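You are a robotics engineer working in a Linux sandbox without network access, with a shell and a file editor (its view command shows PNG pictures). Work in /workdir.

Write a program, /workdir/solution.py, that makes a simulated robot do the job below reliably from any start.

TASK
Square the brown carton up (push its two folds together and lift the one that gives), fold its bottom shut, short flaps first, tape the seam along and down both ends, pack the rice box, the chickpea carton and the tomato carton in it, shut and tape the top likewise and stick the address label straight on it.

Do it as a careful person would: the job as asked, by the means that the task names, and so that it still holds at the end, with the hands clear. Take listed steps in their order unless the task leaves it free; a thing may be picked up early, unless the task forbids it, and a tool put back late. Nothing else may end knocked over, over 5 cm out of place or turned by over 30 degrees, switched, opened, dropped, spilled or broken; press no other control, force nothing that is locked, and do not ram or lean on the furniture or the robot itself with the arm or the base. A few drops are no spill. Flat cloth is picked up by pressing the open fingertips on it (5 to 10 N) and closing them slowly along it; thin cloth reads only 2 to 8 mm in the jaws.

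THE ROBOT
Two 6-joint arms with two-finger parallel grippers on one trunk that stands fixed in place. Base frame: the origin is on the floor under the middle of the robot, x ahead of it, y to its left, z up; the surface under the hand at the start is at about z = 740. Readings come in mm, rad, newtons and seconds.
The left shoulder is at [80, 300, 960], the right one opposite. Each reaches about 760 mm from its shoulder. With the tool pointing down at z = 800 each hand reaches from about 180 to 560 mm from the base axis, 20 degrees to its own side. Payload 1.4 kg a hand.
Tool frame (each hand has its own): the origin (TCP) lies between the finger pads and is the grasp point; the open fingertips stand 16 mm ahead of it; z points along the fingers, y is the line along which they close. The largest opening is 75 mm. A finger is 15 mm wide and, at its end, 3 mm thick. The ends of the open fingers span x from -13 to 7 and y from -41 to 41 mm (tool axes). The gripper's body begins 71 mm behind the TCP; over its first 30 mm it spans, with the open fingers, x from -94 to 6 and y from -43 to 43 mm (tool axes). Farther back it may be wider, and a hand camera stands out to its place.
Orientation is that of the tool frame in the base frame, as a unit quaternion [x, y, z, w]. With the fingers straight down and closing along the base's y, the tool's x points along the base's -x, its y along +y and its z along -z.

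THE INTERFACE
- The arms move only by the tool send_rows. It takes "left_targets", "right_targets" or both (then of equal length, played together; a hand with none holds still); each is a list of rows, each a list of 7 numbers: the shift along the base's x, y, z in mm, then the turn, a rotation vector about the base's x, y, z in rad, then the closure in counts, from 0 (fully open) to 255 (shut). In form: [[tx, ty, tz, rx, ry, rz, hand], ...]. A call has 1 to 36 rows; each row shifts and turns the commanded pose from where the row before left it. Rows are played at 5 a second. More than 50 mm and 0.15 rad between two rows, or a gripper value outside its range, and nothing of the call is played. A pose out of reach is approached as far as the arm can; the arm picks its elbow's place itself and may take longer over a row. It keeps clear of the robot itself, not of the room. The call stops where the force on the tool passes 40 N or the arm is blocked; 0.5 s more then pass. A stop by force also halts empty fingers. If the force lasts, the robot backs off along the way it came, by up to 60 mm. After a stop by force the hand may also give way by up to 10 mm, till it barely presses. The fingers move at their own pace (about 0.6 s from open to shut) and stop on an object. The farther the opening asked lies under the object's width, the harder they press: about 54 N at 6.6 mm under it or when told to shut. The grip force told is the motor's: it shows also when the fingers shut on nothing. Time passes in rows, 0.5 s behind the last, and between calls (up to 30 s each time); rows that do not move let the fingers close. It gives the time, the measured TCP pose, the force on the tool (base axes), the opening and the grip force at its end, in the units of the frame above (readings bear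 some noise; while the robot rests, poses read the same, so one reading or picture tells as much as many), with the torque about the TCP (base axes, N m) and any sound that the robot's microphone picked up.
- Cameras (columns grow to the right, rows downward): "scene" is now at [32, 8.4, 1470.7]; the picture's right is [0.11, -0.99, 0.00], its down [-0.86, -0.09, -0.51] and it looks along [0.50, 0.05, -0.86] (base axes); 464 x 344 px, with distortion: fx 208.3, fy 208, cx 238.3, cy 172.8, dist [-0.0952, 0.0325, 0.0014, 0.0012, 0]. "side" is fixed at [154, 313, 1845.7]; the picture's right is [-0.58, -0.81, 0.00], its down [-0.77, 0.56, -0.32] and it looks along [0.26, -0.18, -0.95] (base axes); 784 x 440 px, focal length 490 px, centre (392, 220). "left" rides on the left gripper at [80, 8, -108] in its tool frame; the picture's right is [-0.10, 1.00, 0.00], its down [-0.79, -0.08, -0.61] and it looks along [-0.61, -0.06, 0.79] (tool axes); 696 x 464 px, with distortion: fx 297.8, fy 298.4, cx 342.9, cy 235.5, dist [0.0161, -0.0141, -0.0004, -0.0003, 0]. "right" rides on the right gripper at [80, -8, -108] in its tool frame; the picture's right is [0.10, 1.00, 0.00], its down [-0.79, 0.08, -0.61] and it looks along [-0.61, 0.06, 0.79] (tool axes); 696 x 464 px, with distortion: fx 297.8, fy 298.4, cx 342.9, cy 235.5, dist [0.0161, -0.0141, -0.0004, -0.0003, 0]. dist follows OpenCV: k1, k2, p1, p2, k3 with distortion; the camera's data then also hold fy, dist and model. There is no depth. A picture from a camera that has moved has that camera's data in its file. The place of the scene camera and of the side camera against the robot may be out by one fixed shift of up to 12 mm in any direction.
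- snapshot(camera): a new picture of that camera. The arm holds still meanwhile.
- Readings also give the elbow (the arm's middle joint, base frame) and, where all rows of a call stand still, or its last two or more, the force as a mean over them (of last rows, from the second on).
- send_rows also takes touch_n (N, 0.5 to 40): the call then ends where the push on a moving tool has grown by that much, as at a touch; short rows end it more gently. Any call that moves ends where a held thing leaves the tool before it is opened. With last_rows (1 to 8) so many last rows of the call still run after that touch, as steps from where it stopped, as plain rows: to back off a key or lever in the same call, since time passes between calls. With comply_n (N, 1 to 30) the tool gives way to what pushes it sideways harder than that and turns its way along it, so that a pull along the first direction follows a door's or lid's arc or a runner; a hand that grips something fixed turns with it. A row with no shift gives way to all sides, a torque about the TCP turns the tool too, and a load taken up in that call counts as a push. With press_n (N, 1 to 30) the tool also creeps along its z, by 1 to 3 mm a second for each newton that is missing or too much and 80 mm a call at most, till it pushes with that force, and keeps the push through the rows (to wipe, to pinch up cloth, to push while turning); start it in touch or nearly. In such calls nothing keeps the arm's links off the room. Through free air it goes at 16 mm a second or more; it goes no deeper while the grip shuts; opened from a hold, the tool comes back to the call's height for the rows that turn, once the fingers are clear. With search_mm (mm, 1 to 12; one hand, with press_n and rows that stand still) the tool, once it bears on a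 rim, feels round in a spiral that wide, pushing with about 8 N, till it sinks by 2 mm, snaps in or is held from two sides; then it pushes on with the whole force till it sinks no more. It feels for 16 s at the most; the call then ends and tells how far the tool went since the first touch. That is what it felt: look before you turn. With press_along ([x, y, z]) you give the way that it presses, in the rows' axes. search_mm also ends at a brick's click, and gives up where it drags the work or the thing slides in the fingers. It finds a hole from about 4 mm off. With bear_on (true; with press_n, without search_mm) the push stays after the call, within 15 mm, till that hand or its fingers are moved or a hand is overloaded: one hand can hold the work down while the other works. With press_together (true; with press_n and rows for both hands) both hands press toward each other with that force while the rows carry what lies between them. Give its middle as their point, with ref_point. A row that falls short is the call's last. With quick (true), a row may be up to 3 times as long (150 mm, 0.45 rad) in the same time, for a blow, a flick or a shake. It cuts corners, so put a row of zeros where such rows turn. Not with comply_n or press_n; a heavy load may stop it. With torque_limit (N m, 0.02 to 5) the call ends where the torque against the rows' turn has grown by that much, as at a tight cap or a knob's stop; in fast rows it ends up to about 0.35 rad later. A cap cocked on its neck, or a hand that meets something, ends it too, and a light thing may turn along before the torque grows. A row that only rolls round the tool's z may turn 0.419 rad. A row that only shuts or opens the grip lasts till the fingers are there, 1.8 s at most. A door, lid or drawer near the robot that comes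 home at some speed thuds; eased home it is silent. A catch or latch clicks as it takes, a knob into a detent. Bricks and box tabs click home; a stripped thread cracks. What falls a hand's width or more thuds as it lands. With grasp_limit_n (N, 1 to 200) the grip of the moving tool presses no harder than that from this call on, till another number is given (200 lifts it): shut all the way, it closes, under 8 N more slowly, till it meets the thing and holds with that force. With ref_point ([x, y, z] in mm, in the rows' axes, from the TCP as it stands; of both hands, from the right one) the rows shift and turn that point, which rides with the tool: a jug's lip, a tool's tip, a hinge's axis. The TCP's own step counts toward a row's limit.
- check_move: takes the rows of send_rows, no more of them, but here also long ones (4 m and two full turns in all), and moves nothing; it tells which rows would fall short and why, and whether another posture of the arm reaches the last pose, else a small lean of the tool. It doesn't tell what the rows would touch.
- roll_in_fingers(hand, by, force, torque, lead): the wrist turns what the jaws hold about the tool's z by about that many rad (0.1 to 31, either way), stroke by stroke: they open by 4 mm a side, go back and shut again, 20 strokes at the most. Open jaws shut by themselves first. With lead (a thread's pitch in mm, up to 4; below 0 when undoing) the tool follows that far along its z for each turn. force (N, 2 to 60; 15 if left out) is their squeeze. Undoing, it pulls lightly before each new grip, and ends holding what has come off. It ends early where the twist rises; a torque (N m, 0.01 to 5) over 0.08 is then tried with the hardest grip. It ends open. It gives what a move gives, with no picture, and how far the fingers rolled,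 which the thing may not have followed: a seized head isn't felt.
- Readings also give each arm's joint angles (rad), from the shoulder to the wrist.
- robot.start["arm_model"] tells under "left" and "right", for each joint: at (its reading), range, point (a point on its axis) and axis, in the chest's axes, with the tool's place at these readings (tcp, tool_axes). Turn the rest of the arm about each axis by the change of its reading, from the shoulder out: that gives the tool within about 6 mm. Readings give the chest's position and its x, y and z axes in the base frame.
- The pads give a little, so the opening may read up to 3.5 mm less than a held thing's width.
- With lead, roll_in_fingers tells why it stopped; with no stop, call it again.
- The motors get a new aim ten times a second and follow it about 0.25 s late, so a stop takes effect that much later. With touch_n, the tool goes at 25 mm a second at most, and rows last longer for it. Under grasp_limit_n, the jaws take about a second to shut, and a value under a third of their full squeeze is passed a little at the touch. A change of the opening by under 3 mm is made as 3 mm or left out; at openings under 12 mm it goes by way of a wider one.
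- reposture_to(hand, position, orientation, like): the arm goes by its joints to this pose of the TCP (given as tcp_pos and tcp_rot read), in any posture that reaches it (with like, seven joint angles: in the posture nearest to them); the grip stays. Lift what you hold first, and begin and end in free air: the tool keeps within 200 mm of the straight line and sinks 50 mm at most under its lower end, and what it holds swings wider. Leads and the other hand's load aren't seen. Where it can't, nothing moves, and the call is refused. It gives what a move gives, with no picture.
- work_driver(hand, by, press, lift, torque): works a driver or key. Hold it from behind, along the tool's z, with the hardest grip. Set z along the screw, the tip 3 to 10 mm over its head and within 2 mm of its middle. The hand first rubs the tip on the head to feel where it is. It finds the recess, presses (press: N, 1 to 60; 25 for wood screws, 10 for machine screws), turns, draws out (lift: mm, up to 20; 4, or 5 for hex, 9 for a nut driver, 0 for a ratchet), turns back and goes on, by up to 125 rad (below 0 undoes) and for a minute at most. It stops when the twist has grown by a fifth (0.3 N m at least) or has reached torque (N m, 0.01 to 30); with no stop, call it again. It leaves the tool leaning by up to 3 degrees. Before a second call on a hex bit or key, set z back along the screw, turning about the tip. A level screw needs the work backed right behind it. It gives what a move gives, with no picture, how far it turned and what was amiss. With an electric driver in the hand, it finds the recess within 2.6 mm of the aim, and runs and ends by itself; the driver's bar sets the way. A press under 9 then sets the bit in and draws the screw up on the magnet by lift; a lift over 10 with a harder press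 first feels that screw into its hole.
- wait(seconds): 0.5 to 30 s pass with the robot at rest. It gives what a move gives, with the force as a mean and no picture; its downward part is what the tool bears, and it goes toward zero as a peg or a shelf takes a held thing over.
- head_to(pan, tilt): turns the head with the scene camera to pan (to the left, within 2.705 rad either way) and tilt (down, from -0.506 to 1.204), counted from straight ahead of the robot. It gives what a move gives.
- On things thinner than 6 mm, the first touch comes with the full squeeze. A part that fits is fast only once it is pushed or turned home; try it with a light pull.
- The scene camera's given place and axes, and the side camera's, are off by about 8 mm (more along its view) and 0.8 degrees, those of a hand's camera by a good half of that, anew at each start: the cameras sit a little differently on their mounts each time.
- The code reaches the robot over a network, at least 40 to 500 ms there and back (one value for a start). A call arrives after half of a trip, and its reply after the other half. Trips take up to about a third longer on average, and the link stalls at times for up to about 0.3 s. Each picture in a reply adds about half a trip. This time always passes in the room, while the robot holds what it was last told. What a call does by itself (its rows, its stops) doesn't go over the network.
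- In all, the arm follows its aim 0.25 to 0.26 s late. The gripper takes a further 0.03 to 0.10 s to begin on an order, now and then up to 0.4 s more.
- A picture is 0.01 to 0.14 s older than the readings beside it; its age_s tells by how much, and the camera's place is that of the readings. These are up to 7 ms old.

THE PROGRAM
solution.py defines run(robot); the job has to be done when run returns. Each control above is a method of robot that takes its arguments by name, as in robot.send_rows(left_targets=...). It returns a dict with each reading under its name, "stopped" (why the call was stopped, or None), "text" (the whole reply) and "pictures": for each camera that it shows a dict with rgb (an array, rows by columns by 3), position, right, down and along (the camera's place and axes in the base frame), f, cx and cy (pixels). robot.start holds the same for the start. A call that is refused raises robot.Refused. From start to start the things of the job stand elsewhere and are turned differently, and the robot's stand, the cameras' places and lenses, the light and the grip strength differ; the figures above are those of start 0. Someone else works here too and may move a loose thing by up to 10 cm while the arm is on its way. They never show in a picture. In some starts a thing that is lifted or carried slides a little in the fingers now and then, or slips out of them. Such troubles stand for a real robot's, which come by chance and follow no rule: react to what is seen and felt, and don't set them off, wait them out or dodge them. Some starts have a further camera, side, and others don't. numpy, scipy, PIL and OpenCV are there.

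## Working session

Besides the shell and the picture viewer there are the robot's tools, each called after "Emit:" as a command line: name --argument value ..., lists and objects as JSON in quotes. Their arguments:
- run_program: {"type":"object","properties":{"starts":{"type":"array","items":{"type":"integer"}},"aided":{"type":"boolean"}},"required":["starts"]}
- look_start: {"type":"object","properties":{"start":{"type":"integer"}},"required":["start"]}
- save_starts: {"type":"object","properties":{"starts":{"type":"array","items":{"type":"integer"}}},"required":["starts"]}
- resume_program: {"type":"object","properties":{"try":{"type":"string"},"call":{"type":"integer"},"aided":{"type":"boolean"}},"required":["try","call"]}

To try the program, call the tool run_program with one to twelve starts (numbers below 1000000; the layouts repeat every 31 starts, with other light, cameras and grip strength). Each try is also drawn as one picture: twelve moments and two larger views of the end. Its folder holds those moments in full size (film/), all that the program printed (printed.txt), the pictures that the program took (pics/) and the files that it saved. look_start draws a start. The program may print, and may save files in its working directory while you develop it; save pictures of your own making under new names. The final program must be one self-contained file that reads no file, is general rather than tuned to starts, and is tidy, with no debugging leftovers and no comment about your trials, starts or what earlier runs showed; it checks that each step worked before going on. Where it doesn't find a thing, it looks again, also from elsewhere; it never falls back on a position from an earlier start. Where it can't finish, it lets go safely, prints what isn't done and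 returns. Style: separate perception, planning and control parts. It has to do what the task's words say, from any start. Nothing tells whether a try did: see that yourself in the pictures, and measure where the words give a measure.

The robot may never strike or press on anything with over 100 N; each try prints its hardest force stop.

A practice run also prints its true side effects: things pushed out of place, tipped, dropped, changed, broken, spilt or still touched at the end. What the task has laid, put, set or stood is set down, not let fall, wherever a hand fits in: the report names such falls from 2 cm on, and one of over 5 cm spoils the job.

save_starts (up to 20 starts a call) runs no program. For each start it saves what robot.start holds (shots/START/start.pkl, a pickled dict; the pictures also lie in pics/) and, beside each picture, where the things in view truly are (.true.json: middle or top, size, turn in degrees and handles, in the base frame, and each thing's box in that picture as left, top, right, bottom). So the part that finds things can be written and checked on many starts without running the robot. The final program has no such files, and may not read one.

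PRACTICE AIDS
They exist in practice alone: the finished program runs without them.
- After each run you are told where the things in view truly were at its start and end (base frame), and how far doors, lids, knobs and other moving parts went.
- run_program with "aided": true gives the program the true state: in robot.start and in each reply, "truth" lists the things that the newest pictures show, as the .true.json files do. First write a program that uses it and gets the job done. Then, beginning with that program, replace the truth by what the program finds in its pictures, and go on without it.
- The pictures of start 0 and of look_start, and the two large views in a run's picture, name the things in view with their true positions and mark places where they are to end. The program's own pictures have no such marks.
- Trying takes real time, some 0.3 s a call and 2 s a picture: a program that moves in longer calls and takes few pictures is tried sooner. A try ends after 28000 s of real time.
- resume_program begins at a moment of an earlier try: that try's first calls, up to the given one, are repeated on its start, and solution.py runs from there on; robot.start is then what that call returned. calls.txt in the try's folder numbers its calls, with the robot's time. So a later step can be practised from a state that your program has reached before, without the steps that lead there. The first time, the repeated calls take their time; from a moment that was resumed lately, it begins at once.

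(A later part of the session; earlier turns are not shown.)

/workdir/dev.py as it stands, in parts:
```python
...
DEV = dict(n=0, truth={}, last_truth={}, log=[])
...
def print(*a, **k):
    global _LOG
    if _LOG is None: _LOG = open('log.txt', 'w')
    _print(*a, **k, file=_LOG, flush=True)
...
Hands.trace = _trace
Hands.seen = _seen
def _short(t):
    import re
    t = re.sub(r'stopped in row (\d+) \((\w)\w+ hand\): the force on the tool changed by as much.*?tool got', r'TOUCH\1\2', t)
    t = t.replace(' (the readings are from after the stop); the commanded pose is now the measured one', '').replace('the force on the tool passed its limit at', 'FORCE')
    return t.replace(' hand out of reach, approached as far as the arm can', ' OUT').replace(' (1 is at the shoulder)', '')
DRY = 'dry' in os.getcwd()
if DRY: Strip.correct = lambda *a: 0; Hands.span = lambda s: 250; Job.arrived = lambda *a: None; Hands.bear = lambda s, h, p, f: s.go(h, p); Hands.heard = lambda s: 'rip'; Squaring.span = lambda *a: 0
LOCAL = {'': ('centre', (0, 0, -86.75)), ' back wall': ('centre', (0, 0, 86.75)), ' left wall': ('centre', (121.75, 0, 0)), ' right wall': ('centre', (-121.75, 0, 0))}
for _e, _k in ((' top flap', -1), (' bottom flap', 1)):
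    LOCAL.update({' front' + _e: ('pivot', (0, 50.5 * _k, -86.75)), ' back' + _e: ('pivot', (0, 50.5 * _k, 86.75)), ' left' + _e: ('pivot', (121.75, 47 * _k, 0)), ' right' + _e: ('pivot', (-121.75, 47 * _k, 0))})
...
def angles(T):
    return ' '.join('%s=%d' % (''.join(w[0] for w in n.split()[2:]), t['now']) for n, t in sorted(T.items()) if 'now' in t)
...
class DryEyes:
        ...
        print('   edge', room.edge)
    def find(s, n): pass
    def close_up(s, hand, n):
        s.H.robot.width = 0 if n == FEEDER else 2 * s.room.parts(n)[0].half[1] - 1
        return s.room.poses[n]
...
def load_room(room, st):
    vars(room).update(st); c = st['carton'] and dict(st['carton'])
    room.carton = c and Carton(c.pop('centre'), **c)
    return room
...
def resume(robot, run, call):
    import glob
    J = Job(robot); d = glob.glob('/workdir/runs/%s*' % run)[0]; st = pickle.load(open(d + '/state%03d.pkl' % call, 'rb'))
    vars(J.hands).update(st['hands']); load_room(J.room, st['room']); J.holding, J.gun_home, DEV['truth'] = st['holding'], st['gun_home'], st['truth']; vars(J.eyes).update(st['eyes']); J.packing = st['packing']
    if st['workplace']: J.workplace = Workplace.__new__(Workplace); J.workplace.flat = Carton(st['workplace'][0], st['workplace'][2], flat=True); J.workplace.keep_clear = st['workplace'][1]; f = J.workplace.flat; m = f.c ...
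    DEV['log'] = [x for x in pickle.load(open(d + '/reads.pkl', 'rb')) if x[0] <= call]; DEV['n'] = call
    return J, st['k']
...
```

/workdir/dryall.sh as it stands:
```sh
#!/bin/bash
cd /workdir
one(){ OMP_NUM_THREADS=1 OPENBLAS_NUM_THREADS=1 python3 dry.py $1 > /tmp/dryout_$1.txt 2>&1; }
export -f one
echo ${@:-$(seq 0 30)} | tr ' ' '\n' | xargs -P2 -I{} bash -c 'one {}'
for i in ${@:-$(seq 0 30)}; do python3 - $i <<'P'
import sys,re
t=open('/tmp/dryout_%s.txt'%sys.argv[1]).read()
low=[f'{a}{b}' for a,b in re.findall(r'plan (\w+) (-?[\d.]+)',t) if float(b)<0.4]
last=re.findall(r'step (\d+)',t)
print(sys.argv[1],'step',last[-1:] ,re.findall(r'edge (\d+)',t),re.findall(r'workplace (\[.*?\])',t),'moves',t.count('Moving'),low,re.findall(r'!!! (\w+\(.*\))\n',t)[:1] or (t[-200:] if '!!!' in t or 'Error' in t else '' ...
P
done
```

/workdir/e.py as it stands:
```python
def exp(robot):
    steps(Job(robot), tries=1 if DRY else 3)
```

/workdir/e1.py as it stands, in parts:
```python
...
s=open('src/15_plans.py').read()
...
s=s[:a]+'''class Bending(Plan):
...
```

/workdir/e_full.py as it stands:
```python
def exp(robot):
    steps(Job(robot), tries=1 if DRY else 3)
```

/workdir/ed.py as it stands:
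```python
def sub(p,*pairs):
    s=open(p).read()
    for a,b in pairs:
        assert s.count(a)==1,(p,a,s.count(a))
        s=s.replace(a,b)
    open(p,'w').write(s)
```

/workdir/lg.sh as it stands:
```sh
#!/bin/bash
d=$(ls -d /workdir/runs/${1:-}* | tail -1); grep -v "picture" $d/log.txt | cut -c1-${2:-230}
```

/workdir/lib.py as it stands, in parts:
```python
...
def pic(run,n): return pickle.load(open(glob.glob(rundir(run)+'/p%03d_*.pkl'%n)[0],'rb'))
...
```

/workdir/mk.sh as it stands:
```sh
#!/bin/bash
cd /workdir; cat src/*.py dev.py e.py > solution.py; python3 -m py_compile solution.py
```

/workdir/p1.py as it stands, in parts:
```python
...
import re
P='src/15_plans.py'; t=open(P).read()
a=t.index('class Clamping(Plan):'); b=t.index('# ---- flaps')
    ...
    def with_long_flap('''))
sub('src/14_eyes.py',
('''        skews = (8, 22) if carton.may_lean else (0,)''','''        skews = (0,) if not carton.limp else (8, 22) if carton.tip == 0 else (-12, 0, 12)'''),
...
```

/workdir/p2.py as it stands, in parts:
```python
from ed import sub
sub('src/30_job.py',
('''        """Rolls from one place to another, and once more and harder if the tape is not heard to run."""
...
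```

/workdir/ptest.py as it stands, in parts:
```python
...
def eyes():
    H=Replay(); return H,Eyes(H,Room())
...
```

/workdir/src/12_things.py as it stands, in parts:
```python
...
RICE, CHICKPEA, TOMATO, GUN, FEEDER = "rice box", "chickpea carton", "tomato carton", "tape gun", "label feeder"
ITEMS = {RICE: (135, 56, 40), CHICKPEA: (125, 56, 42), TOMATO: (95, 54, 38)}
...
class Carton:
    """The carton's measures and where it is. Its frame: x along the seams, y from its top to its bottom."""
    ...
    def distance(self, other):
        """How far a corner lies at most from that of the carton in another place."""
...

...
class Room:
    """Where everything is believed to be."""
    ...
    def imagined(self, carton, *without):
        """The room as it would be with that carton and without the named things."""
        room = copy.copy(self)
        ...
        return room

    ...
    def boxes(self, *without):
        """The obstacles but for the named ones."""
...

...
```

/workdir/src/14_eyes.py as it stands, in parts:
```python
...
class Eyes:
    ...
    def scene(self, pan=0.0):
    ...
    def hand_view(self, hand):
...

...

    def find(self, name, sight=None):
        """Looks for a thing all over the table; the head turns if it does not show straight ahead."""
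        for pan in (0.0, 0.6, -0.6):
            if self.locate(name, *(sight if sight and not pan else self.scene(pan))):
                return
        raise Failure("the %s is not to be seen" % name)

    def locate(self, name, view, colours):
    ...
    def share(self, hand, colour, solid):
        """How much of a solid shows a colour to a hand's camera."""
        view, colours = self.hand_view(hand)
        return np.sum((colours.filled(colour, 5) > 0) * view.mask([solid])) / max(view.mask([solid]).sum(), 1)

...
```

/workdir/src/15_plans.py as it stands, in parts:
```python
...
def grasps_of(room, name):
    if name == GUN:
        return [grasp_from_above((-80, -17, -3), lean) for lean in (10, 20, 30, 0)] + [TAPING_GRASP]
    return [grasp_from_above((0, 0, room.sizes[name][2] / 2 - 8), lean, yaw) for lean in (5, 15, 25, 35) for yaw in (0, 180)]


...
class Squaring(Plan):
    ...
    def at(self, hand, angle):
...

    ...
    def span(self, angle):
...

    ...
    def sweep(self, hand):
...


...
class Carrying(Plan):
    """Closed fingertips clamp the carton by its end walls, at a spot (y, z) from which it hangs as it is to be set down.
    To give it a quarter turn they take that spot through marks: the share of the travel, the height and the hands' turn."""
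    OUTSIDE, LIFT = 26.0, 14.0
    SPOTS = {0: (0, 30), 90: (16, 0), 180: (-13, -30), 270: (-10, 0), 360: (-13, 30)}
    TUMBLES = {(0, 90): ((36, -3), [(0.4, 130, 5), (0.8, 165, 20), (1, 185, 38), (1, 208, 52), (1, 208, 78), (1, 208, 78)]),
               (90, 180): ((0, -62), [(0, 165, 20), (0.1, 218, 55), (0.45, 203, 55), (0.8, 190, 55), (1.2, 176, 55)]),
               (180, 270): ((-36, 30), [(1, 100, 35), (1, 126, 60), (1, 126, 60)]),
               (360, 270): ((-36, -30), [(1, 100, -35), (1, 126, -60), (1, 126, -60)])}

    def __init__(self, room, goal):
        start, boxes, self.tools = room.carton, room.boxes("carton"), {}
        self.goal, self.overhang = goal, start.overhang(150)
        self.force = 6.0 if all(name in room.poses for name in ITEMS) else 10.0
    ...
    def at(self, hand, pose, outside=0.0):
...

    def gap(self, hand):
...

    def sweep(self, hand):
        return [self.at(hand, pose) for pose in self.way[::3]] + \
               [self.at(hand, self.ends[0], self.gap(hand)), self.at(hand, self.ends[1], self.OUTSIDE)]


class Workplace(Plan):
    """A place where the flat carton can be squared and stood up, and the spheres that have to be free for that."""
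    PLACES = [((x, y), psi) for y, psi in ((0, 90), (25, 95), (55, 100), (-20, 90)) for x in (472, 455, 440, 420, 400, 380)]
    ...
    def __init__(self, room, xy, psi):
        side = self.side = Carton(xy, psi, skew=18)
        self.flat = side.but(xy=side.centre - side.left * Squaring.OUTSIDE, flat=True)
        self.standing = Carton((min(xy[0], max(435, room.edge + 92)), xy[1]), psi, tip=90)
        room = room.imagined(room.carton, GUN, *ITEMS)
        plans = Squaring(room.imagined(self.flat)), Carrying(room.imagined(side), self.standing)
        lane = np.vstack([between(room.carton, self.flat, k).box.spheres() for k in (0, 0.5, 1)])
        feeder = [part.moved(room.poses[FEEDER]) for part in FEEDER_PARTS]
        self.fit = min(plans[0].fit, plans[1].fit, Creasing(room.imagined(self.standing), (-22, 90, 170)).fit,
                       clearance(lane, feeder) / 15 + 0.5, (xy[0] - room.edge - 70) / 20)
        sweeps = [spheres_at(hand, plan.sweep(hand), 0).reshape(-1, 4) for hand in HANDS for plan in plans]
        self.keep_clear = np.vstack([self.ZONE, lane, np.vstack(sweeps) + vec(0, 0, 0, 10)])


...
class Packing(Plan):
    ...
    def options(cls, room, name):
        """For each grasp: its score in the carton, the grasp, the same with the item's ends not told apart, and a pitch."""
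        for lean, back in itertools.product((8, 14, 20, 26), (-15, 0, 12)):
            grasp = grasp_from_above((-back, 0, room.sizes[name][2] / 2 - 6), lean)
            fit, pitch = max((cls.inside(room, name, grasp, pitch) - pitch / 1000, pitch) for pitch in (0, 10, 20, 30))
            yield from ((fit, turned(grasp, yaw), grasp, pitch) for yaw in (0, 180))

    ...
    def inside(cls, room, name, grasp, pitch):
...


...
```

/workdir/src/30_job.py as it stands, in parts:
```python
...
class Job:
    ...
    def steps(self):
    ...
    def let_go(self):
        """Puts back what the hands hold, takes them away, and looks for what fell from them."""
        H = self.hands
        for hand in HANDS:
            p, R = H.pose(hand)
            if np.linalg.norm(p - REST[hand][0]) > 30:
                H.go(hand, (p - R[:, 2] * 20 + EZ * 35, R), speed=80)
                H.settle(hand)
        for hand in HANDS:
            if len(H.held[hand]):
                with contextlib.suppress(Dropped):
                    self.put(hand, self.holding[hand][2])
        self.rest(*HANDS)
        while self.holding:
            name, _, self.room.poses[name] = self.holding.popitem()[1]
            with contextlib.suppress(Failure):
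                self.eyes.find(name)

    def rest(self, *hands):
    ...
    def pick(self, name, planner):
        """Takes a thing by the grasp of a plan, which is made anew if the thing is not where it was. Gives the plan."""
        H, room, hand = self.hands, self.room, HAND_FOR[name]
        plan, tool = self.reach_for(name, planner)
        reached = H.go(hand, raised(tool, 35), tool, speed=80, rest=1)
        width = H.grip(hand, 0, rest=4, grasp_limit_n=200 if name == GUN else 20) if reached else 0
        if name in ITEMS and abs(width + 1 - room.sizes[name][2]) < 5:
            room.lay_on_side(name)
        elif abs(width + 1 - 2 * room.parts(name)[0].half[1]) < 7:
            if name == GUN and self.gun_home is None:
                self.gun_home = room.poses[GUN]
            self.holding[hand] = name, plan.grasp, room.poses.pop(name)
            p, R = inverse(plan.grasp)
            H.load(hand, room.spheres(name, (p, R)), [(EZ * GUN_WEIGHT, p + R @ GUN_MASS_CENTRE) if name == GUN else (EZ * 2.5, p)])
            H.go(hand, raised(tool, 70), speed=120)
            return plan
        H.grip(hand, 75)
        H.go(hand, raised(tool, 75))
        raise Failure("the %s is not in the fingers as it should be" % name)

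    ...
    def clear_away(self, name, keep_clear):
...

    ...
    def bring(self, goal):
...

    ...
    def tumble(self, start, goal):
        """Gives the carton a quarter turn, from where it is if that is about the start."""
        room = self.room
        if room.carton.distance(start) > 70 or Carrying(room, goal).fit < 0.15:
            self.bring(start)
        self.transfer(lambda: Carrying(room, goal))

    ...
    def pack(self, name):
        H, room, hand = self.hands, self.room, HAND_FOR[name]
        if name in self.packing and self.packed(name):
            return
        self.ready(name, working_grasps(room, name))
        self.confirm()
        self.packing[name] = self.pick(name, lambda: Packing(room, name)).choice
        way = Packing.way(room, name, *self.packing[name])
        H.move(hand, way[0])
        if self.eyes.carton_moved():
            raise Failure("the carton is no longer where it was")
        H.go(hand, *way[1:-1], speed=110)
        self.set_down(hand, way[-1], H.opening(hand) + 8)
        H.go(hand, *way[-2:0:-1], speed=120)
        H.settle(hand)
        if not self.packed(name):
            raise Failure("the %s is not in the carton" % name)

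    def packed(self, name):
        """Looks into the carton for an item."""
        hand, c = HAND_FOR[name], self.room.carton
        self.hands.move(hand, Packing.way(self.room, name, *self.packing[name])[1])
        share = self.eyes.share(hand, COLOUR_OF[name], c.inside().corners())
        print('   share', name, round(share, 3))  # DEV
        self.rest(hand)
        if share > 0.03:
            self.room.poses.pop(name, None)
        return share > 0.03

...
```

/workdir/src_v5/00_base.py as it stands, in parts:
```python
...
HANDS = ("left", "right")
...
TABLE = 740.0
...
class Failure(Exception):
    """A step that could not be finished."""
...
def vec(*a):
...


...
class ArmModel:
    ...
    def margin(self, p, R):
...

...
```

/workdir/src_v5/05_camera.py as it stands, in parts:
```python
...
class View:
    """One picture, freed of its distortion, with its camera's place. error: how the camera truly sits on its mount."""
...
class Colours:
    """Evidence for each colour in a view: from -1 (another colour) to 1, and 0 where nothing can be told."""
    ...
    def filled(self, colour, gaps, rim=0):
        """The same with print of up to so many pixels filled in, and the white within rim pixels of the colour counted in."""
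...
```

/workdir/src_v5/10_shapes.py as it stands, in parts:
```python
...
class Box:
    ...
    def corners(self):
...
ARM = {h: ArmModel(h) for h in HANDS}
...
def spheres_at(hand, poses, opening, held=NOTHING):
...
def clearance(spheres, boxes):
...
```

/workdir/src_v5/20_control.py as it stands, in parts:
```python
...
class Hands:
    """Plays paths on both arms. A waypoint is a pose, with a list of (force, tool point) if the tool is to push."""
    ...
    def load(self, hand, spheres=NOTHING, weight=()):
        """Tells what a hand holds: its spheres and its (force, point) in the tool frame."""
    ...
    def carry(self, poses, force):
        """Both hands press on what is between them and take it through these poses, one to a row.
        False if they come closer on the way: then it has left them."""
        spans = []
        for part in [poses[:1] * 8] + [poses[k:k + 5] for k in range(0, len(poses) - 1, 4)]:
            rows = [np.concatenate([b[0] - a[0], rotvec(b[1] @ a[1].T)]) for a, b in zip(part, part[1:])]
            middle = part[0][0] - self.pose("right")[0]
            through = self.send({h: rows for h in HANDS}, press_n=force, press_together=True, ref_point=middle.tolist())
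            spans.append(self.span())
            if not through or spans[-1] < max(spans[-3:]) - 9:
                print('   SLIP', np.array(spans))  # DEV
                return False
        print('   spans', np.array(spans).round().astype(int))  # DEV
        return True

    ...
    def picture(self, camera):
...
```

View /workdir/v/a.png

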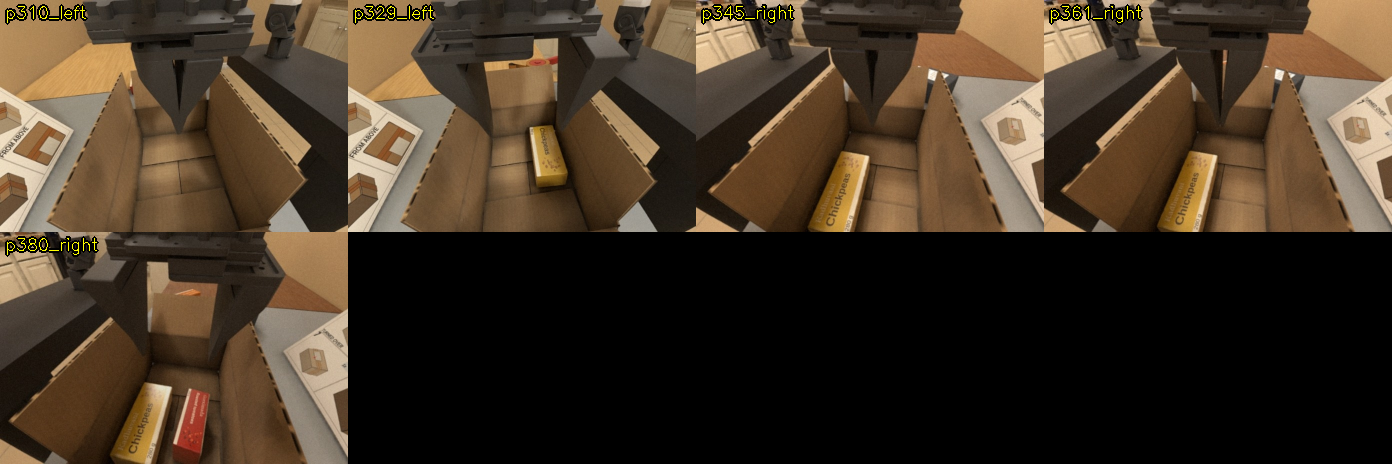

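```bash
cd /workdir; cat > p3.py <<'E'
from ed import sub
sub('src/14_eyes.py',
('''        """How much of a solid shows a colour to a hand's camera."""
        view, colours = self.hand_view(hand)
        return np.sum((colours.filled(colour, 5) > 0) * view.mask([solid])) / max(view.mask([solid]).sum(), 1)''',
'''        """How much of a solid shows a colour, and not in deep shade, to a hand's camera."""
        view, colours = self.hand_view(hand)
        mask = view.mask([solid])
        return np.sum((colours.filled(colour, 5) > 0) * (colours["dark"] < -0.3) * mask) / max(mask.sum(), 1)'''),
('''    def find(self, name, sight=None):
        """Looks for a thing all over the table; the head turns if it does not show straight ahead."""
        for pan in (0.0, 0.6, -0.6):
            if self.locate(name, *(sight if sight and not pan else self.scene(pan))):
                return
        raise Failure("the %s is not to be seen" % name)
''','''    def on_table(self, name, sight=None):
        """Looks for a thing all over the table; the head turns if it does not show straight ahead."""
        return any(self.locate(name, *(sight if sight and not pan else self.scene(pan))) for pan in (0.0, 0.6, -0.6))

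    def find(self, name, sight=None):
        if not self.on_table(name, sight):
            raise Failure("the %s is not to be seen" % name)
'''))
sub('src/30_job.py',
('''            with contextlib.suppress(Failure):
                self.eyes.find(name)
''','''            self.eyes.on_table(name)
'''),
('''        if name in self.packing and self.packed(name):''','''        if name in self.packing and not self.eyes.on_table(name) and self.packed(name):'''),
('''200 if name == GUN else 20)''','''200 if name == GUN else 35)'''),
('''        if share > 0.03:
            self.room.poses.pop(name, None)
        return share > 0.03''','''        if share > 0.02:
            self.room.poses.pop(name, None)
        return share > 0.02'''))
sub('src/15_plans.py',
('''room.sizes[name][2] / 2 - 8), lean, yaw)''','''room.sizes[name][2] / 2 - 12), lean, yaw)'''),
('''room.sizes[name][2] / 2 - 6), lean)''','''room.sizes[name][2] / 2 - 11), lean)'''))
sub('dev.py',('''    def find(s, n): pass
''','''    def find(s, n): pass
    def on_table(s, n): return True
'''))
E
python3 p3.py; cat > t68.py <<'E'
from lib import *
exec(open('dev.py').read().split('def room_state')[1].split('def mark')[0].join(['def room_state','']))
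ey=pickle.load(open('runs/069_start124/state381.pkl','rb'))['eyes']
for n,h,col in((310,'left','orange'),(329,'left','orange'),(329,'left','yellow'),(345,'right','red'),(345,'right','yellow'),(380,'right','red'),(380,'right','orange')):
    D=pic('069_start124',n); room=load_room(Room(),D['room']); v=View(D['pic'],0.6,ey['mounts'][h]); C=Colours(v,~v.inside,ey['greys'][h]); m=v.mask([room.carton.inside().corners()])
    print(n,col,[round(float(np.sum((C.filled(col,5)>0)*(C['dark']<k)*m)/m.sum()),3) for k in (2,0,-0.3,-0.6,-0.99)])
E
python3 t68.py; cp e_full.py e.py; ./mk.sh; time ./dryall.sh | cut -c1-260
```

```text
310 orange [0.066, 0.0, 0.0, 0.0, 0.0]
329 orange [0.108, 0.013, 0.011, 0.007, 0.005]
329 yellow [0.1, 0.082, 0.074, 0.063, 0.052]
345 red [0.001, 0.0, 0.0, 0.0, 0.0]
345 yellow [0.185, 0.175, 0.168, 0.16, 0.137]
380 red [0.126, 0.097, 0.096, 0.095, 0.094]
380 orange [0.193, 0.002, 0.001, 0.0, 0.0]
0 step ['16'] ['235'] ['[472. -25.  90.]'] moves 3 []  ["126 {'right REACH': ((-0.02), 1, [-0.47, 0.59, 2.53, -1.55, 2.14, 0.31", "293 {'right REACH': ((-0.02), 1, [-0.47, 0.59, 2.53, -1.55, 2.14, 0.31"]
1 step ['16'] ['228'] ['[472. -25.  90.]'] moves 3 []  ["126 {'right REACH': ((-0.02), 1, [-0.47, 0.59, 2.53, -1.55, 2.14, 0.31", "294 {'right REACH': ((-0.02), 1, [-0.47, 0.59, 2.53, -1.55, 2.14, 0.31"]
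2 step ['16'] ['284'] ['[472. -25.  90.]'] moves 3 []  ["126 {'right REACH': ((-0.02), 1, [-0.47, 0.59, 2.53, -1.55, 2.14, 0.31", "294 {'right REACH': ((-0.02), 1, [-0.47, 0.59, 2.53, -1.55, 2.14, 0.31"]
3 step ['16'] ['332'] ['[472. -25.  90.]'] moves 4 []  ["126 {'right REACH': ((-0.02), 1, [-0.47, 0.59, 2.53, -1.55, 2.14, 0.31", "311 {'right REACH': ((-0.02), 1, [-0.47, 0.59, 2.53, -1.55, 2.14, 0.31"]
4 step ['16'] ['288'] ['[472. -25.  90.]'] moves 3 []  ["126 {'right REACH': ((-0.02), 1, [-0.47, 0.59, 2.53, -1.55, 2.14, 0.31", "293 {'right REACH': ((-0.02), 1, [-0.47, 0.59, 2.53, -1.55, 2.14, 0.31"]
5 step ['16'] ['276'] ['[472. -25.  90.]'] moves 3 ['Packing0.38']  ["118 {'right REACH': ((-0.02), 1, [-0.47, 0.59, 2.53, -1.55, 2.14, 0.31", "286 {'right REACH': ((-0.02), 1, [-0.47, 0.59, 2.53, -1.55, 2.14, 0.31"]
6 step ['16'] ['320'] ['[472. -25.  90.]'] moves 3 []  ["126 {'right REACH': ((-0.02), 1, [-0.47, 0.59, 2.53, -1.55, 2.14, 0.31", "292 {'right REACH': ((-0.02), 1, [-0.47, 0.59, 2.53, -1.55, 2.14, 0.31"]
7 step ['16'] ['280'] ['[455. -25.  90.]'] moves 3 []  ["126 {'right REACH': ((-0.02), 1, [-0.47, 0.59, 2.53, -1.55, 2.14, 0.31", "294 {'right REACH': ((-0.02), 1, [-0.47, 0.59, 2.53, -1.55, 2.14, 0.31"]
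8 step ['16'] ['324'] ['[472. -25.  90.]'] moves 4 []  ["126 {'right REACH': ((-0.02), 1, [-0.47, 0.59, 2.53, -1.55, 2.14, 0.31", "303 {'right REACH': ((-0.02), 1, [-0.47, 0.59, 2.53, -1.55, 2.14, 0.31"]
9 step ['16'] ['300'] ['[472. -25.  90.]'] moves 2 []  ["107 {'right REACH': ((-0.02), 1, [-0.47, 0.59, 2.53, -1.55, 2.14, 0.31", "274 {'right REACH': ((-0.02), 1, [-0.47, 0.59, 2.53, -1.55, 2.14, 0.31"]
10 step ['16'] ['228'] ['[472. -25.  90.]'] moves 3 []  ["126 {'right REACH': ((-0.02), 1, [-0.47, 0.59, 2.53, -1.55, 2.14, 0.31", "294 {'right REACH': ((-0.02), 1, [-0.47, 0.59, 2.53, -1.55, 2.14, 0.31"]
11 step ['16'] ['268'] ['[472. -25.  90.]'] moves 2 []  ["115 {'right REACH': ((-0.02), 1, [-0.47, 0.59, 2.53, -1.55, 2.14, 0.31", "281 {'right REACH': ((-0.02), 1, [-0.47, 0.59, 2.53, -1.55, 2.14, 0.31"]
12 step ['16'] ['296'] ['[472. -25.  90.]'] moves 3 []  ["118 {'right REACH': ((-0.02), 1, [-0.47, 0.59, 2.53, -1.55, 2.14, 0.31", "284 {'right REACH': ((-0.02), 1, [-0.47, 0.59, 2.53, -1.55, 2.14, 0.31"]
13 step ['1'] ['378'] ['[472. -25.  90.]'] moves 1 [] ["Failure('no free place for the tomato carton')"] []
14 step ['16'] ['276'] ['[472. -25.  90.]'] moves 3 []  ["126 {'right REACH': ((-0.02), 1, [-0.47, 0.59, 2.53, -1.55, 2.14, 0.31", "294 {'right REACH': ((-0.02), 1, [-0.47, 0.59, 2.53, -1.55, 2.14, 0.31"]
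15 step ['16'] ['284'] ['[472. -25.  90.]'] moves 3 []  ["126 {'right REACH': ((-0.02), 1, [-0.47, 0.59, 2.53, -1.55, 2.14, 0.31", "293 {'right REACH': ((-0.02), 1, [-0.47, 0.59, 2.53, -1.55, 2.14, 0.31"]
16 step ['16'] ['228'] ['[440. -25.  90.]'] moves 3 ['Bending0.18']  ["126 {'right REACH': ((-0.02), 1, [-0.47, 0.59, 2.53, -1.55, 2.14, 0.31", "293 {'right REACH': ((-0.02), 1, [-0.47, 0.59, 2.53, -1.55, 2.14, 0.31"]
17 step ['16'] ['270'] ['[472. -25.  90.]'] moves 3 []  ["118 {'right REACH': ((-0.02), 1, [-0.47, 0.59, 2.53, -1.55, 2.14, 0.31", "284 {'right REACH': ((-0.02), 1, [-0.47, 0.59, 2.53, -1.55, 2.14, 0.31"]
18 step ['16'] ['288'] ['[380. -25.  90.]'] moves 3 ['Carrying0.11', 'Packing0.35', 'Carrying0.11']  ["127 {'right REACH': ((-0.02), 1, [-0.47, 0.59, 2.53, -1.55, 2.14, 0.31", "208 {'left feeder': (2, 1)}", "209 {'left feeder': (2, 5)}", "285 {'left feeder': (
19 step ['16'] ['272'] ['[440. -25.  90.]'] moves 3 ['Squaring0.36', 'Bending0.39']  ["118 {'right REACH': ((-0.02), 1, [-0.47, 0.59, 2.53, -1.55, 2.14, 0.31", "285 {'right REACH': ((-0.02), 1, [-0.47, 0.59, 2.53, -1.55, 2.14, 0.31"]
20 step ['16'] ['268'] ['[472. -25.  90.]'] moves 3 []  ["119 {'right REACH': ((-0.02), 1, [-0.47, 0.59, 2.53, -1.55, 2.14, 0.31", "286 {'right REACH': ((-0.02), 1, [-0.47, 0.59, 2.53, -1.55, 2.14, 0.31"]
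21 step ['16'] ['268'] ['[472. -25.  90.]'] moves 3 ['Moving0.06']  ["118 {'right REACH': ((-0.02), 1, [-0.47, 0.59, 2.53, -1.55, 2.14, 0.31", "285 {'right REACH': ((-0.02), 1, [-0.47, 0.59, 2.53, -1.55, 2.14, 0.31"]
22 step ['16'] ['336'] ['[472. -25.  90.]'] moves 4 []  ["126 {'right REACH': ((-0.02), 1, [-0.47, 0.59, 2.53, -1.55, 2.14, 0.31", "311 {'right REACH': ((-0.02), 1, [-0.47, 0.59, 2.53, -1.55, 2.14, 0.31"]
23 step ['16'] ['304'] ['[472. -25.  90.]'] moves 3 []  ["118 {'right REACH': ((-0.02), 1, [-0.47, 0.59, 2.53, -1.55, 2.14, 0.31", "285 {'right REACH': ((-0.02), 1, [-0.47, 0.59, 2.53, -1.55, 2.14, 0.31"]
24 step ['16'] ['270'] ['[472. -25.  90.]'] moves 4 []  ["137 {'right REACH': ((-0.02), 1, [-0.47, 0.59, 2.53, -1.55, 2.14, 0.31", "304 {'right REACH': ((-0.02), 1, [-0.47, 0.59, 2.53, -1.55, 2.14, 0.31"]
25 step ['16'] ['240'] ['[472. -25.  90.]'] moves 3 ['Bending0.18']  ["48 {'left feeder': (-1, 1)}", "118 {'right REACH': ((-0.02), 1, [-0.47, 0.59, 2.53, -1.55, 2.14, 0.31", "287 {'right REACH': ((-0.02), 1, [-0.47, 0.59, 2.53, -1.55, 2.14, 0.31"]
26 step ['16'] ['232'] ['[472. -25.  90.]'] moves 3 []  ["118 {'right REACH': ((-0.02), 1, [-0.47, 0.59, 2.53, -1.55, 2.14, 0.31", "286 {'right REACH': ((-0.02), 1, [-0.47, 0.59, 2.53, -1.55, 2.14, 0.31"]
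27 step ['16'] ['276'] ['[440. -25.  90.]'] moves 3 ['Carrying0.35']  ["118 {'right REACH': ((-0.02), 1, [-0.47, 0.59, 2.53, -1.55, 2.14, 0.31", "286 {'right REACH': ((-0.02), 1, [-0.47, 0.59, 2.53, -1.55, 2.14, 0.31"]
28 step ['16'] ['328'] ['[472. -25.  90.]'] moves 3 []  ["126 {'right REACH': ((-0.02), 1, [-0.47, 0.59, 2.53, -1.55, 2.14, 0.31", "300 {'right REACH': ((-0.02), 1, [-0.47, 0.59, 2.53, -1.55, 2.14, 0.31"]
29 step ['16'] ['328'] ['[472. -25.  90.]'] moves 4 []  ["137 {'right REACH': ((-0.02), 1, [-0.47, 0.59, 2.53, -1.55, 2.14, 0.31", "311 {'right REACH': ((-0.02), 1, [-0.47, 0.59, 2.53, -1.55, 2.14, 0.31"]
30 step ['16'] ['284'] ['[472. -25.  90.]'] moves 4 []  ["130 {'right REACH': ((-0.02), 1, [-0.47, 0.59, 2.53, -1.55, 2.14, 0.31", "297 {'right REACH': ((-0.02), 1, [-0.47, 0.59, 2.53, -1.55, 2.14, 0.31"]
real	5m5.086s
user	9m27.121s
sys	0m16.667s
```

```bash
cd /workdir; sed -i "s/and '((-0.01), 1,' not in l\]/and '((-0.01), 1,' not in l and '((-0.02), 1,' not in l]/" dryall.sh; cat > e.py <<'E'
def exp(robot):
    J, k = resume(robot, '069_start148', 82)
    steps(J, k)
E
./mk.sh
```

```text
(no output)
```

Emit:
resume_program --try "069_start148" --call 82 --aided true

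```text
start 148: the program ran to its end; ended at 175 s after 13 calls; force stops 0; side effects: none; picture: runs/071_start148/film.png
truly, at the start (base frame, mm): brown carton middle [442.0, 89.0, 742.0], turned -84.0 degrees; rice box middle [411.0, 440.0, 760.0], turned -60.0 degrees; brown carton inside top [397.0, 84.0, 828.0], turned -84.0 degrees; chickpea carton middle [384.0, 294.0, 761.0], turned 23.0 degrees; tomato carton middle [401.0, -453.0, 759.0], turned 43.0 degrees; address label middle [606.0, 314.0, 815.0], turned -94.0 degrees; brown carton back bottom flap middle [367.0, -90.0, 752.0], turned to 0.0 degrees (shut 90.0, open 0.0); brown carton left bottom flap middle [348.0, 114.0, 749.0], turned to 0.0 degrees (shut 90.0, open 0.0); brown carton left wall middle [438.0, 124.0, 749.0], turned to 2.0 degrees (shut 90.0, open 0.0); brown carton front bottom flap middle [348.0, 79.0, 742.0], turned to 0.0 degrees (shut 90.0, open 0.0); brown carton back wall middle [461.0, -80.0, 752.0], turned to 178.0 degrees (shut 90.0, open 0.0); brown carton left top flap middle [527.0, 134.0, 749.0], turned to 0.0 degrees (shut 90.0, open 0.0); brown carton front top flap middle [535.0, 100.0, 742.0], turned to 0.0 degrees (shut 90.0, open 0.0); brown carton back top flap middle [554.0, -69.0, 752.0], turned to 0.0 degrees (shut 90.0, open 0.0); label feeder middle [632.0, 312.0, 777.0], turned -94.0 degrees; red tape gun middle [542.0, -264.0, 769.0], turned -5.0 degrees
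truly, at the end (base frame, mm): brown carton middle [466.0, 7.0, 742.0], turned -90.0 degrees; rice box middle [411.0, 440.0, 760.0], turned -60.0 degrees; brown carton inside top [421.0, 7.0, 828.0], turned -90.0 degrees; chickpea carton middle [362.0, 302.0, 761.0], turned 30.0 degrees; tomato carton middle [381.0, -478.0, 759.0], turned 42.0 degrees; address label middle [606.0, 314.0, 815.0], turned -94.0 degrees; red tape gun middle [456.0, -626.0, 769.0], turned 28.0 degrees; brown carton right bottom flap middle [377.0, -140.0, 824.0], turned to -0.0 degrees (shut 90.0, open 0.0)
truly, parts that move: brown carton back bottom flap turns from 90 (shut) to 0 (open) degrees: 0 at the start, 0 to 0.1 on the way, 0.1 at the end; brown carton left bottom flap turns from 90 (shut) to 0 (open) degrees: 0 at the start, 0 to 0 on the way, 0 at the end; brown carton left wall turns from 90 (shut) to 0 (open) degrees: 2 at the start, 2 to 135 on the way, 73.2 at the end; brown carton front bottom flap turns from 90 (shut) to 0 (open) degrees: 0 at the start, 0 to 0.2 on the way, 0.2 at the end; brown carton back wall turns from 90 (shut) to 0 (open) degrees: 178 at the start, 45 to 178 on the way, 106.8 at the end; brown carton left top flap turns from 90 (shut) to 0 (open) degrees: 0 at the start, 0 to 0 on the way, 0 at the end; brown carton front top flap turns from 90 (shut) to 0 (open) degrees: 0 at the start, 0 to 0.1 on the way, 0.1 at the end; brown carton back top flap turns from 90 (shut) to 0 (open) degrees: 0 at the start, 0 to 0.1 on the way, 0.1 at the end
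```

```bash
cd /workdir; ./lg.sh 071 260 | tail -30
```

```text
   spans [242 243 242]
 90 t164.4 | l [468 174 868] e[-3.3 -8.5 2.2] r[-2 1 -1] F[-1 1 0] o0.0 | r [468 -174 868] e[-4.6 10.3 4.6] r[2 1 2] F[-1 1 1] o0.0 
   C=0 tip 0 [469.9   8.3] 90.4 skew 14  (7731 0.76 0.97) ERR [ 3.7 24.2] -0.1 miss 23 bbf=0 btf=0 bw=105 fbf=0 ftf=0 lbf=0 ltf=0 lw=74 rbf=0 rtf=0
    plan Carrying -0.29
!!! Failure('no way found for carrying')
 92 t166.1 | l [458 181 916] e[-1.3 0.4 -0.4] r[0 0 0] F[1 0 -2] o0.0 
 93 t167.6 | r [457 -180 918] e[-0.7 -0.4 -1.2] r[0 0 0] F[0 0 -2] o0.0 
 94 t171.1 | l [230 520 990] e[0.9 1. 0.5] r[0 -1 0] F[1 0 0] o0.0 
 95 t174.6 | r [230 -520 990] e[1. -1.1 0.8] r[0 0 0] F[-1 0 -1] o0.0 
    plan Carrying -0.29
!!! Failure('no way found for carrying')
    plan Carrying -0.29
!!! Failure('no way found for carrying')
!!! solution.py", line 1718, in persist
    return step()
  File "solution.py", line 2001, in stand
    self.tumble(place.side, place.standing)
    ~~~~~~~~~~~^^^^^^^^^^^^^^^^^^^^^^^^^^^^
  File "solution.py", line 2010, in tumble
    self.transfer(lambda: Carrying(room, goal))
    ~~~~~~~~~~~~~^^^^^^^^^^^^^^^^^^^^^^^^^^^^^^
  File "solution.py", line 1969, in transfer
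    H, plan = self.hands, self.approach(planner)
                          ~~~~~~~~~~~~~^^^^^^^^^
  File "solution.py", line 1899, in approach
    plan = planner().checked()
  File "solution.py", line 950, in checked
    raise Failure("no way found for " + type(self).__name__.lower())
<run_path>.Failure: no way found for carrying
```

```bash
cd /workdir; cat > t69.py <<'E'
from lib import *
exec(open('dev.py').read().split('def room_state')[1].split('def mark')[0].join(['def room_state','']))
st=pickle.load(open('runs/069_start148/state082.pkl','rb')); room=load_room(Room(),st['room'])
w=st['workplace']; f=Carton(w[0],w[2],flat=True); m=f.centre+f.left*25
print(room.carton.centre,room.carton.psi,room.carton.skew,room.edge,m,{k:v[0].round() for k,v in room.poses.items()})
goal=Carton((435,0),90,tip=90)
for r in (room,room.imagined(room.carton,*ITEMS,GUN),room.imagined(room.carton,*ITEMS,GUN,FEEDER)):
    p=Carrying(r,goal); print(p.fit)
    for h in HANDS:
        sw=p.sweep(h); print(h,p.tools[h][:,2].round(2),np.array([ARM[h].margin(*x) for x in sw]).round(2).tolist(),[round(clearance(spheres_at(h,[x],0),r.boxes('carton'))) for x in sw])
print(len(p.way))
E
python3 t69.py
```

```text
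[476.6  19.4 828.5] 88.77012709968812 15.517039299123285 268.0 [472.   0. 747.] {'label feeder': array([610., 316., 815.]), 'rice box': array([417., 447., 760.]), 'chickpea carton': array([364., 306., 761.]), 'tomato carton': array([ 386., -480.,  759.]), 'tape gun': array([ 461., -626.,  769.])}
-0.2796914067722777
left [-0.8 -0.6 -0.1] [0.01, 0.29, 0.57, 0.74, 0.72, 0.69, 0.53, 0.53, 0.57, -0.05, 0.57] [-1, 15, 76, 132, 164, 122, 98, 98, 98, -27, 107]
right [ 0.8 -0.6 -0.2] [0.28, 0.48, 0.7, 0.72, 0.7, 0.54, 0.3, 0.3, 0.34, 0.26, 0.34] [29, 70, 133, 148, 135, 96, 74, 74, 74, 16, 75]
0.5970397557869864
left [-0.8 -0.6 -0.2] [0.37, 0.5, 0.71, 0.72, 0.7, 0.54, 0.3, 0.3, 0.34, 0.33, 0.34] [29, 70, 135, 148, 137, 99, 78, 78, 78, 16, 89]
right [ 0.8 -0.6 -0.2] [0.28, 0.48, 0.7, 0.72, 0.7, 0.54, 0.3, 0.3, 0.34, 0.26, 0.34] [29, 70, 133, 148, 135, 96, 74, 74, 74, 16, 75]
0.5970397557869864
left [-0.8 -0.6 -0.2] [0.37, 0.5, 0.71, 0.72, 0.7, 0.54, 0.3, 0.3, 0.34, 0.33, 0.34] [29, 70, 135, 148, 137, 99, 78, 78, 78, 16, 89]
right [ 0.8 -0.6 -0.2] [0.28, 0.48, 0.7, 0.72, 0.7, 0.54, 0.3, 0.3, 0.34, 0.26, 0.34] [29, 70, 133, 148, 135, 96, 74, 74, 74, 16, 75]
26
```

```bash
cd /workdir; cat > p4.py <<'E'
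from ed import sub
sub('src/15_plans.py',
('''[(0.4, 130, 5), (0.8, 165, 20), (1, 185, 38), (1, 208, 52), (1, 208, 78), (1, 208, 78)]''','''[(0.8, 165, 8), (1, 185, 20), (1, 208, 34), (1, 208, 60), (1, 208, 60)]'''),
('''               [self.at(hand, self.ends[0], self.gap(hand)), self.at(hand, self.ends[1], self.OUTSIDE)]
''','''               [self.at(hand, self.ends[0], self.gap(hand)), self.at(hand, self.ends[1], self.OUTSIDE)]

    def spheres(self):
        return np.vstack([spheres_at(hand, self.sweep(hand), 0).reshape(-1, 4) for hand in HANDS])
'''),
('''        sweeps = [spheres_at(hand, plan.sweep(hand), 0).reshape(-1, 4) for hand in HANDS for plan in plans]
        self.keep_clear = np.vstack([self.ZONE, lane, np.vstack(sweeps) + vec(0, 0, 0, 10)])''','''        sweeps = [spheres_at(hand, plans[0].sweep(hand), 0).reshape(-1, 4) + vec(0, 0, 0, 10) for hand in HANDS]
        self.keep_clear = np.vstack([self.ZONE, lane, *sweeps, plans[1].spheres()])'''))
sub('src/30_job.py',
('''        if room.carton.distance(start) > 70 or Carrying(room, goal).fit < 0.15:
            self.bring(start)
''','''        if room.carton.distance(start) > 70 or Carrying(room.imagined(room.carton, GUN, *ITEMS), goal).fit < 0.2:
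            self.bring(start)
        if Carrying(room, goal).fit < 0.2:
            keep_clear = np.vstack([Workplace.ZONE, Carrying(room.imagined(room.carton, GUN, *ITEMS), goal).spheres()])
            for name in (*ITEMS, GUN):
                self.clear_away(name, keep_clear)
'''))
sub('src/20_control.py',
('''            spans.append(self.span())
''','''            spans.append(self.span())
            self.tilt(part)  # DEV
'''))
sub('dev.py',('''Hands.seen = _seen
''','''Hands.seen = _seen
def _tilt(s, part):
    if DEV.get('tilts') and not DRY and abs(part[-1][1][2, 1]) > 0.02:
        s.picture('scene'); T = DEV['last_truth']; out = []
        for w in ('front', 'back'):
            a, b = (T.get('brown carton %s %s flap' % (w, e)) for e in ('top', 'bottom'))
            if a and b: d = np.array(b['pivot']) - a['pivot']; out.append(round(np.degrees(np.arctan2(d[2], -d[0]))))
        print('     tilt', out, 'h', round(part[-1][0][2] - TABLE), 'turn', round(np.degrees(np.arcsin(part[-1][1][2, 1]))), angles(T))
Hands.tilt = _tilt
'''))
E
python3 p4.py; python3 t69.py | cut -c1-200 | sed -n 2,4p; cat > e.py <<'E'
def exp(robot):
    J, k = resume(robot, '069_start148', 82)
    DEV['tilts'] = 1
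    steps(J, k)
E
./mk.sh
```

```text
0.5180784223000728
left [-0.8 -0.5 -0.4] [0.69, 0.72, 0.73, 0.7, 0.61, 0.25, 0.25, 0.25, 0.62, 0.3] [30, 79, 134, 144, 106, 74, 74, 74, 13, 86]
right [ 0.8 -0.5 -0.4] [0.65, 0.73, 0.74, 0.7, 0.61, 0.25, 0.25, 0.25, 0.63, 0.3] [71, 119, 142, 142, 103, 71, 71, 71, 55, 71]
```

Emit:
resume_program --try "069_start148" --call 82 --aided true

```text
start 148: the program ran to its end; ended at 315 s after 82 calls; force stops 0; side effects: none; picture: runs/072_start148/film.png
truly, at the start (base frame, mm): brown carton middle [442.0, 89.0, 742.0], turned -84.0 degrees; rice box middle [411.0, 440.0, 760.0], turned -60.0 degrees; brown carton inside top [397.0, 84.0, 828.0], turned -84.0 degrees; chickpea carton middle [384.0, 294.0, 761.0], turned 23.0 degrees; tomato carton middle [401.0, -453.0, 759.0], turned 43.0 degrees; address label middle [606.0, 314.0, 815.0], turned -94.0 degrees; brown carton back bottom flap middle [367.0, -90.0, 752.0], turned to 0.0 degrees (shut 90.0, open 0.0); brown carton left bottom flap middle [348.0, 114.0, 749.0], turned to 0.0 degrees (shut 90.0, open 0.0); brown carton left wall middle [438.0, 124.0, 749.0], turned to 2.0 degrees (shut 90.0, open 0.0); brown carton front bottom flap middle [348.0, 79.0, 742.0], turned to 0.0 degrees (shut 90.0, open 0.0); brown carton back wall middle [461.0, -80.0, 752.0], turned to 178.0 degrees (shut 90.0, open 0.0); brown carton left top flap middle [527.0, 134.0, 749.0], turned to 0.0 degrees (shut 90.0, open 0.0); brown carton front top flap middle [535.0, 100.0, 742.0], turned to 0.0 degrees (shut 90.0, open 0.0); brown carton back top flap middle [554.0, -69.0, 752.0], turned to 0.0 degrees (shut 90.0, open 0.0); label feeder middle [632.0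, 312.0, 777.0], turned -94.0 degrees; red tape gun middle [542.0, -264.0, 769.0], turned -5.0 degrees
truly, at the end (base frame, mm): brown carton middle [475.0, 77.0, 742.0], turned -93.0 degrees; rice box middle [411.0, 440.0, 760.0], turned -60.0 degrees; chickpea carton middle [362.0, 302.0, 761.0], turned 30.0 degrees; tomato carton middle [381.0, -478.0, 759.0], turned 42.0 degrees; address label middle [606.0, 314.0, 815.0], turned -94.0 degrees; red tape gun middle [456.0, -626.0, 769.0], turned 28.0 degrees; brown carton left bottom flap middle [390.0, 169.0, 822.0], turned to 0.0 degrees (shut 90.0, open 0.0)
truly, parts that move: brown carton back bottom flap turns from 90 (shut) to 0 (open) degrees: 0 at the start, 0 to 0.1 on the way, 0.1 at the end; brown carton left bottom flap turns from 90 (shut) to 0 (open) degrees: 0 at the start, 0 to 0 on the way, 0 at the end; brown carton left wall turns from 90 (shut) to 0 (open) degrees: 2 at the start, 2 to 84.5 on the way, 66.2 at the end; brown carton front bottom flap turns from 90 (shut) to 0 (open) degrees: 0 at the start, 0 to 0.2 on the way, 0.2 at the end; brown carton back wall turns from 90 (shut) to 0 (open) degrees: 178 at the start, 95.5 to 178 on the way, 113.8 at the end; brown carton left top flap turns from 90 (shut) to 0 (open) degrees: 0 at the start, 0 to 0 on the way, 0 at the end; brown carton front top flap turns from 90 (shut) to 0 (open) degrees: 0 at the start, 0 to 0 on the way, 0 at the end; brown carton back top flap turns from 90 (shut) to 0 (open) degrees: 0 at the start, 0 to 0.1 on the way, 0.1 at the end
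```

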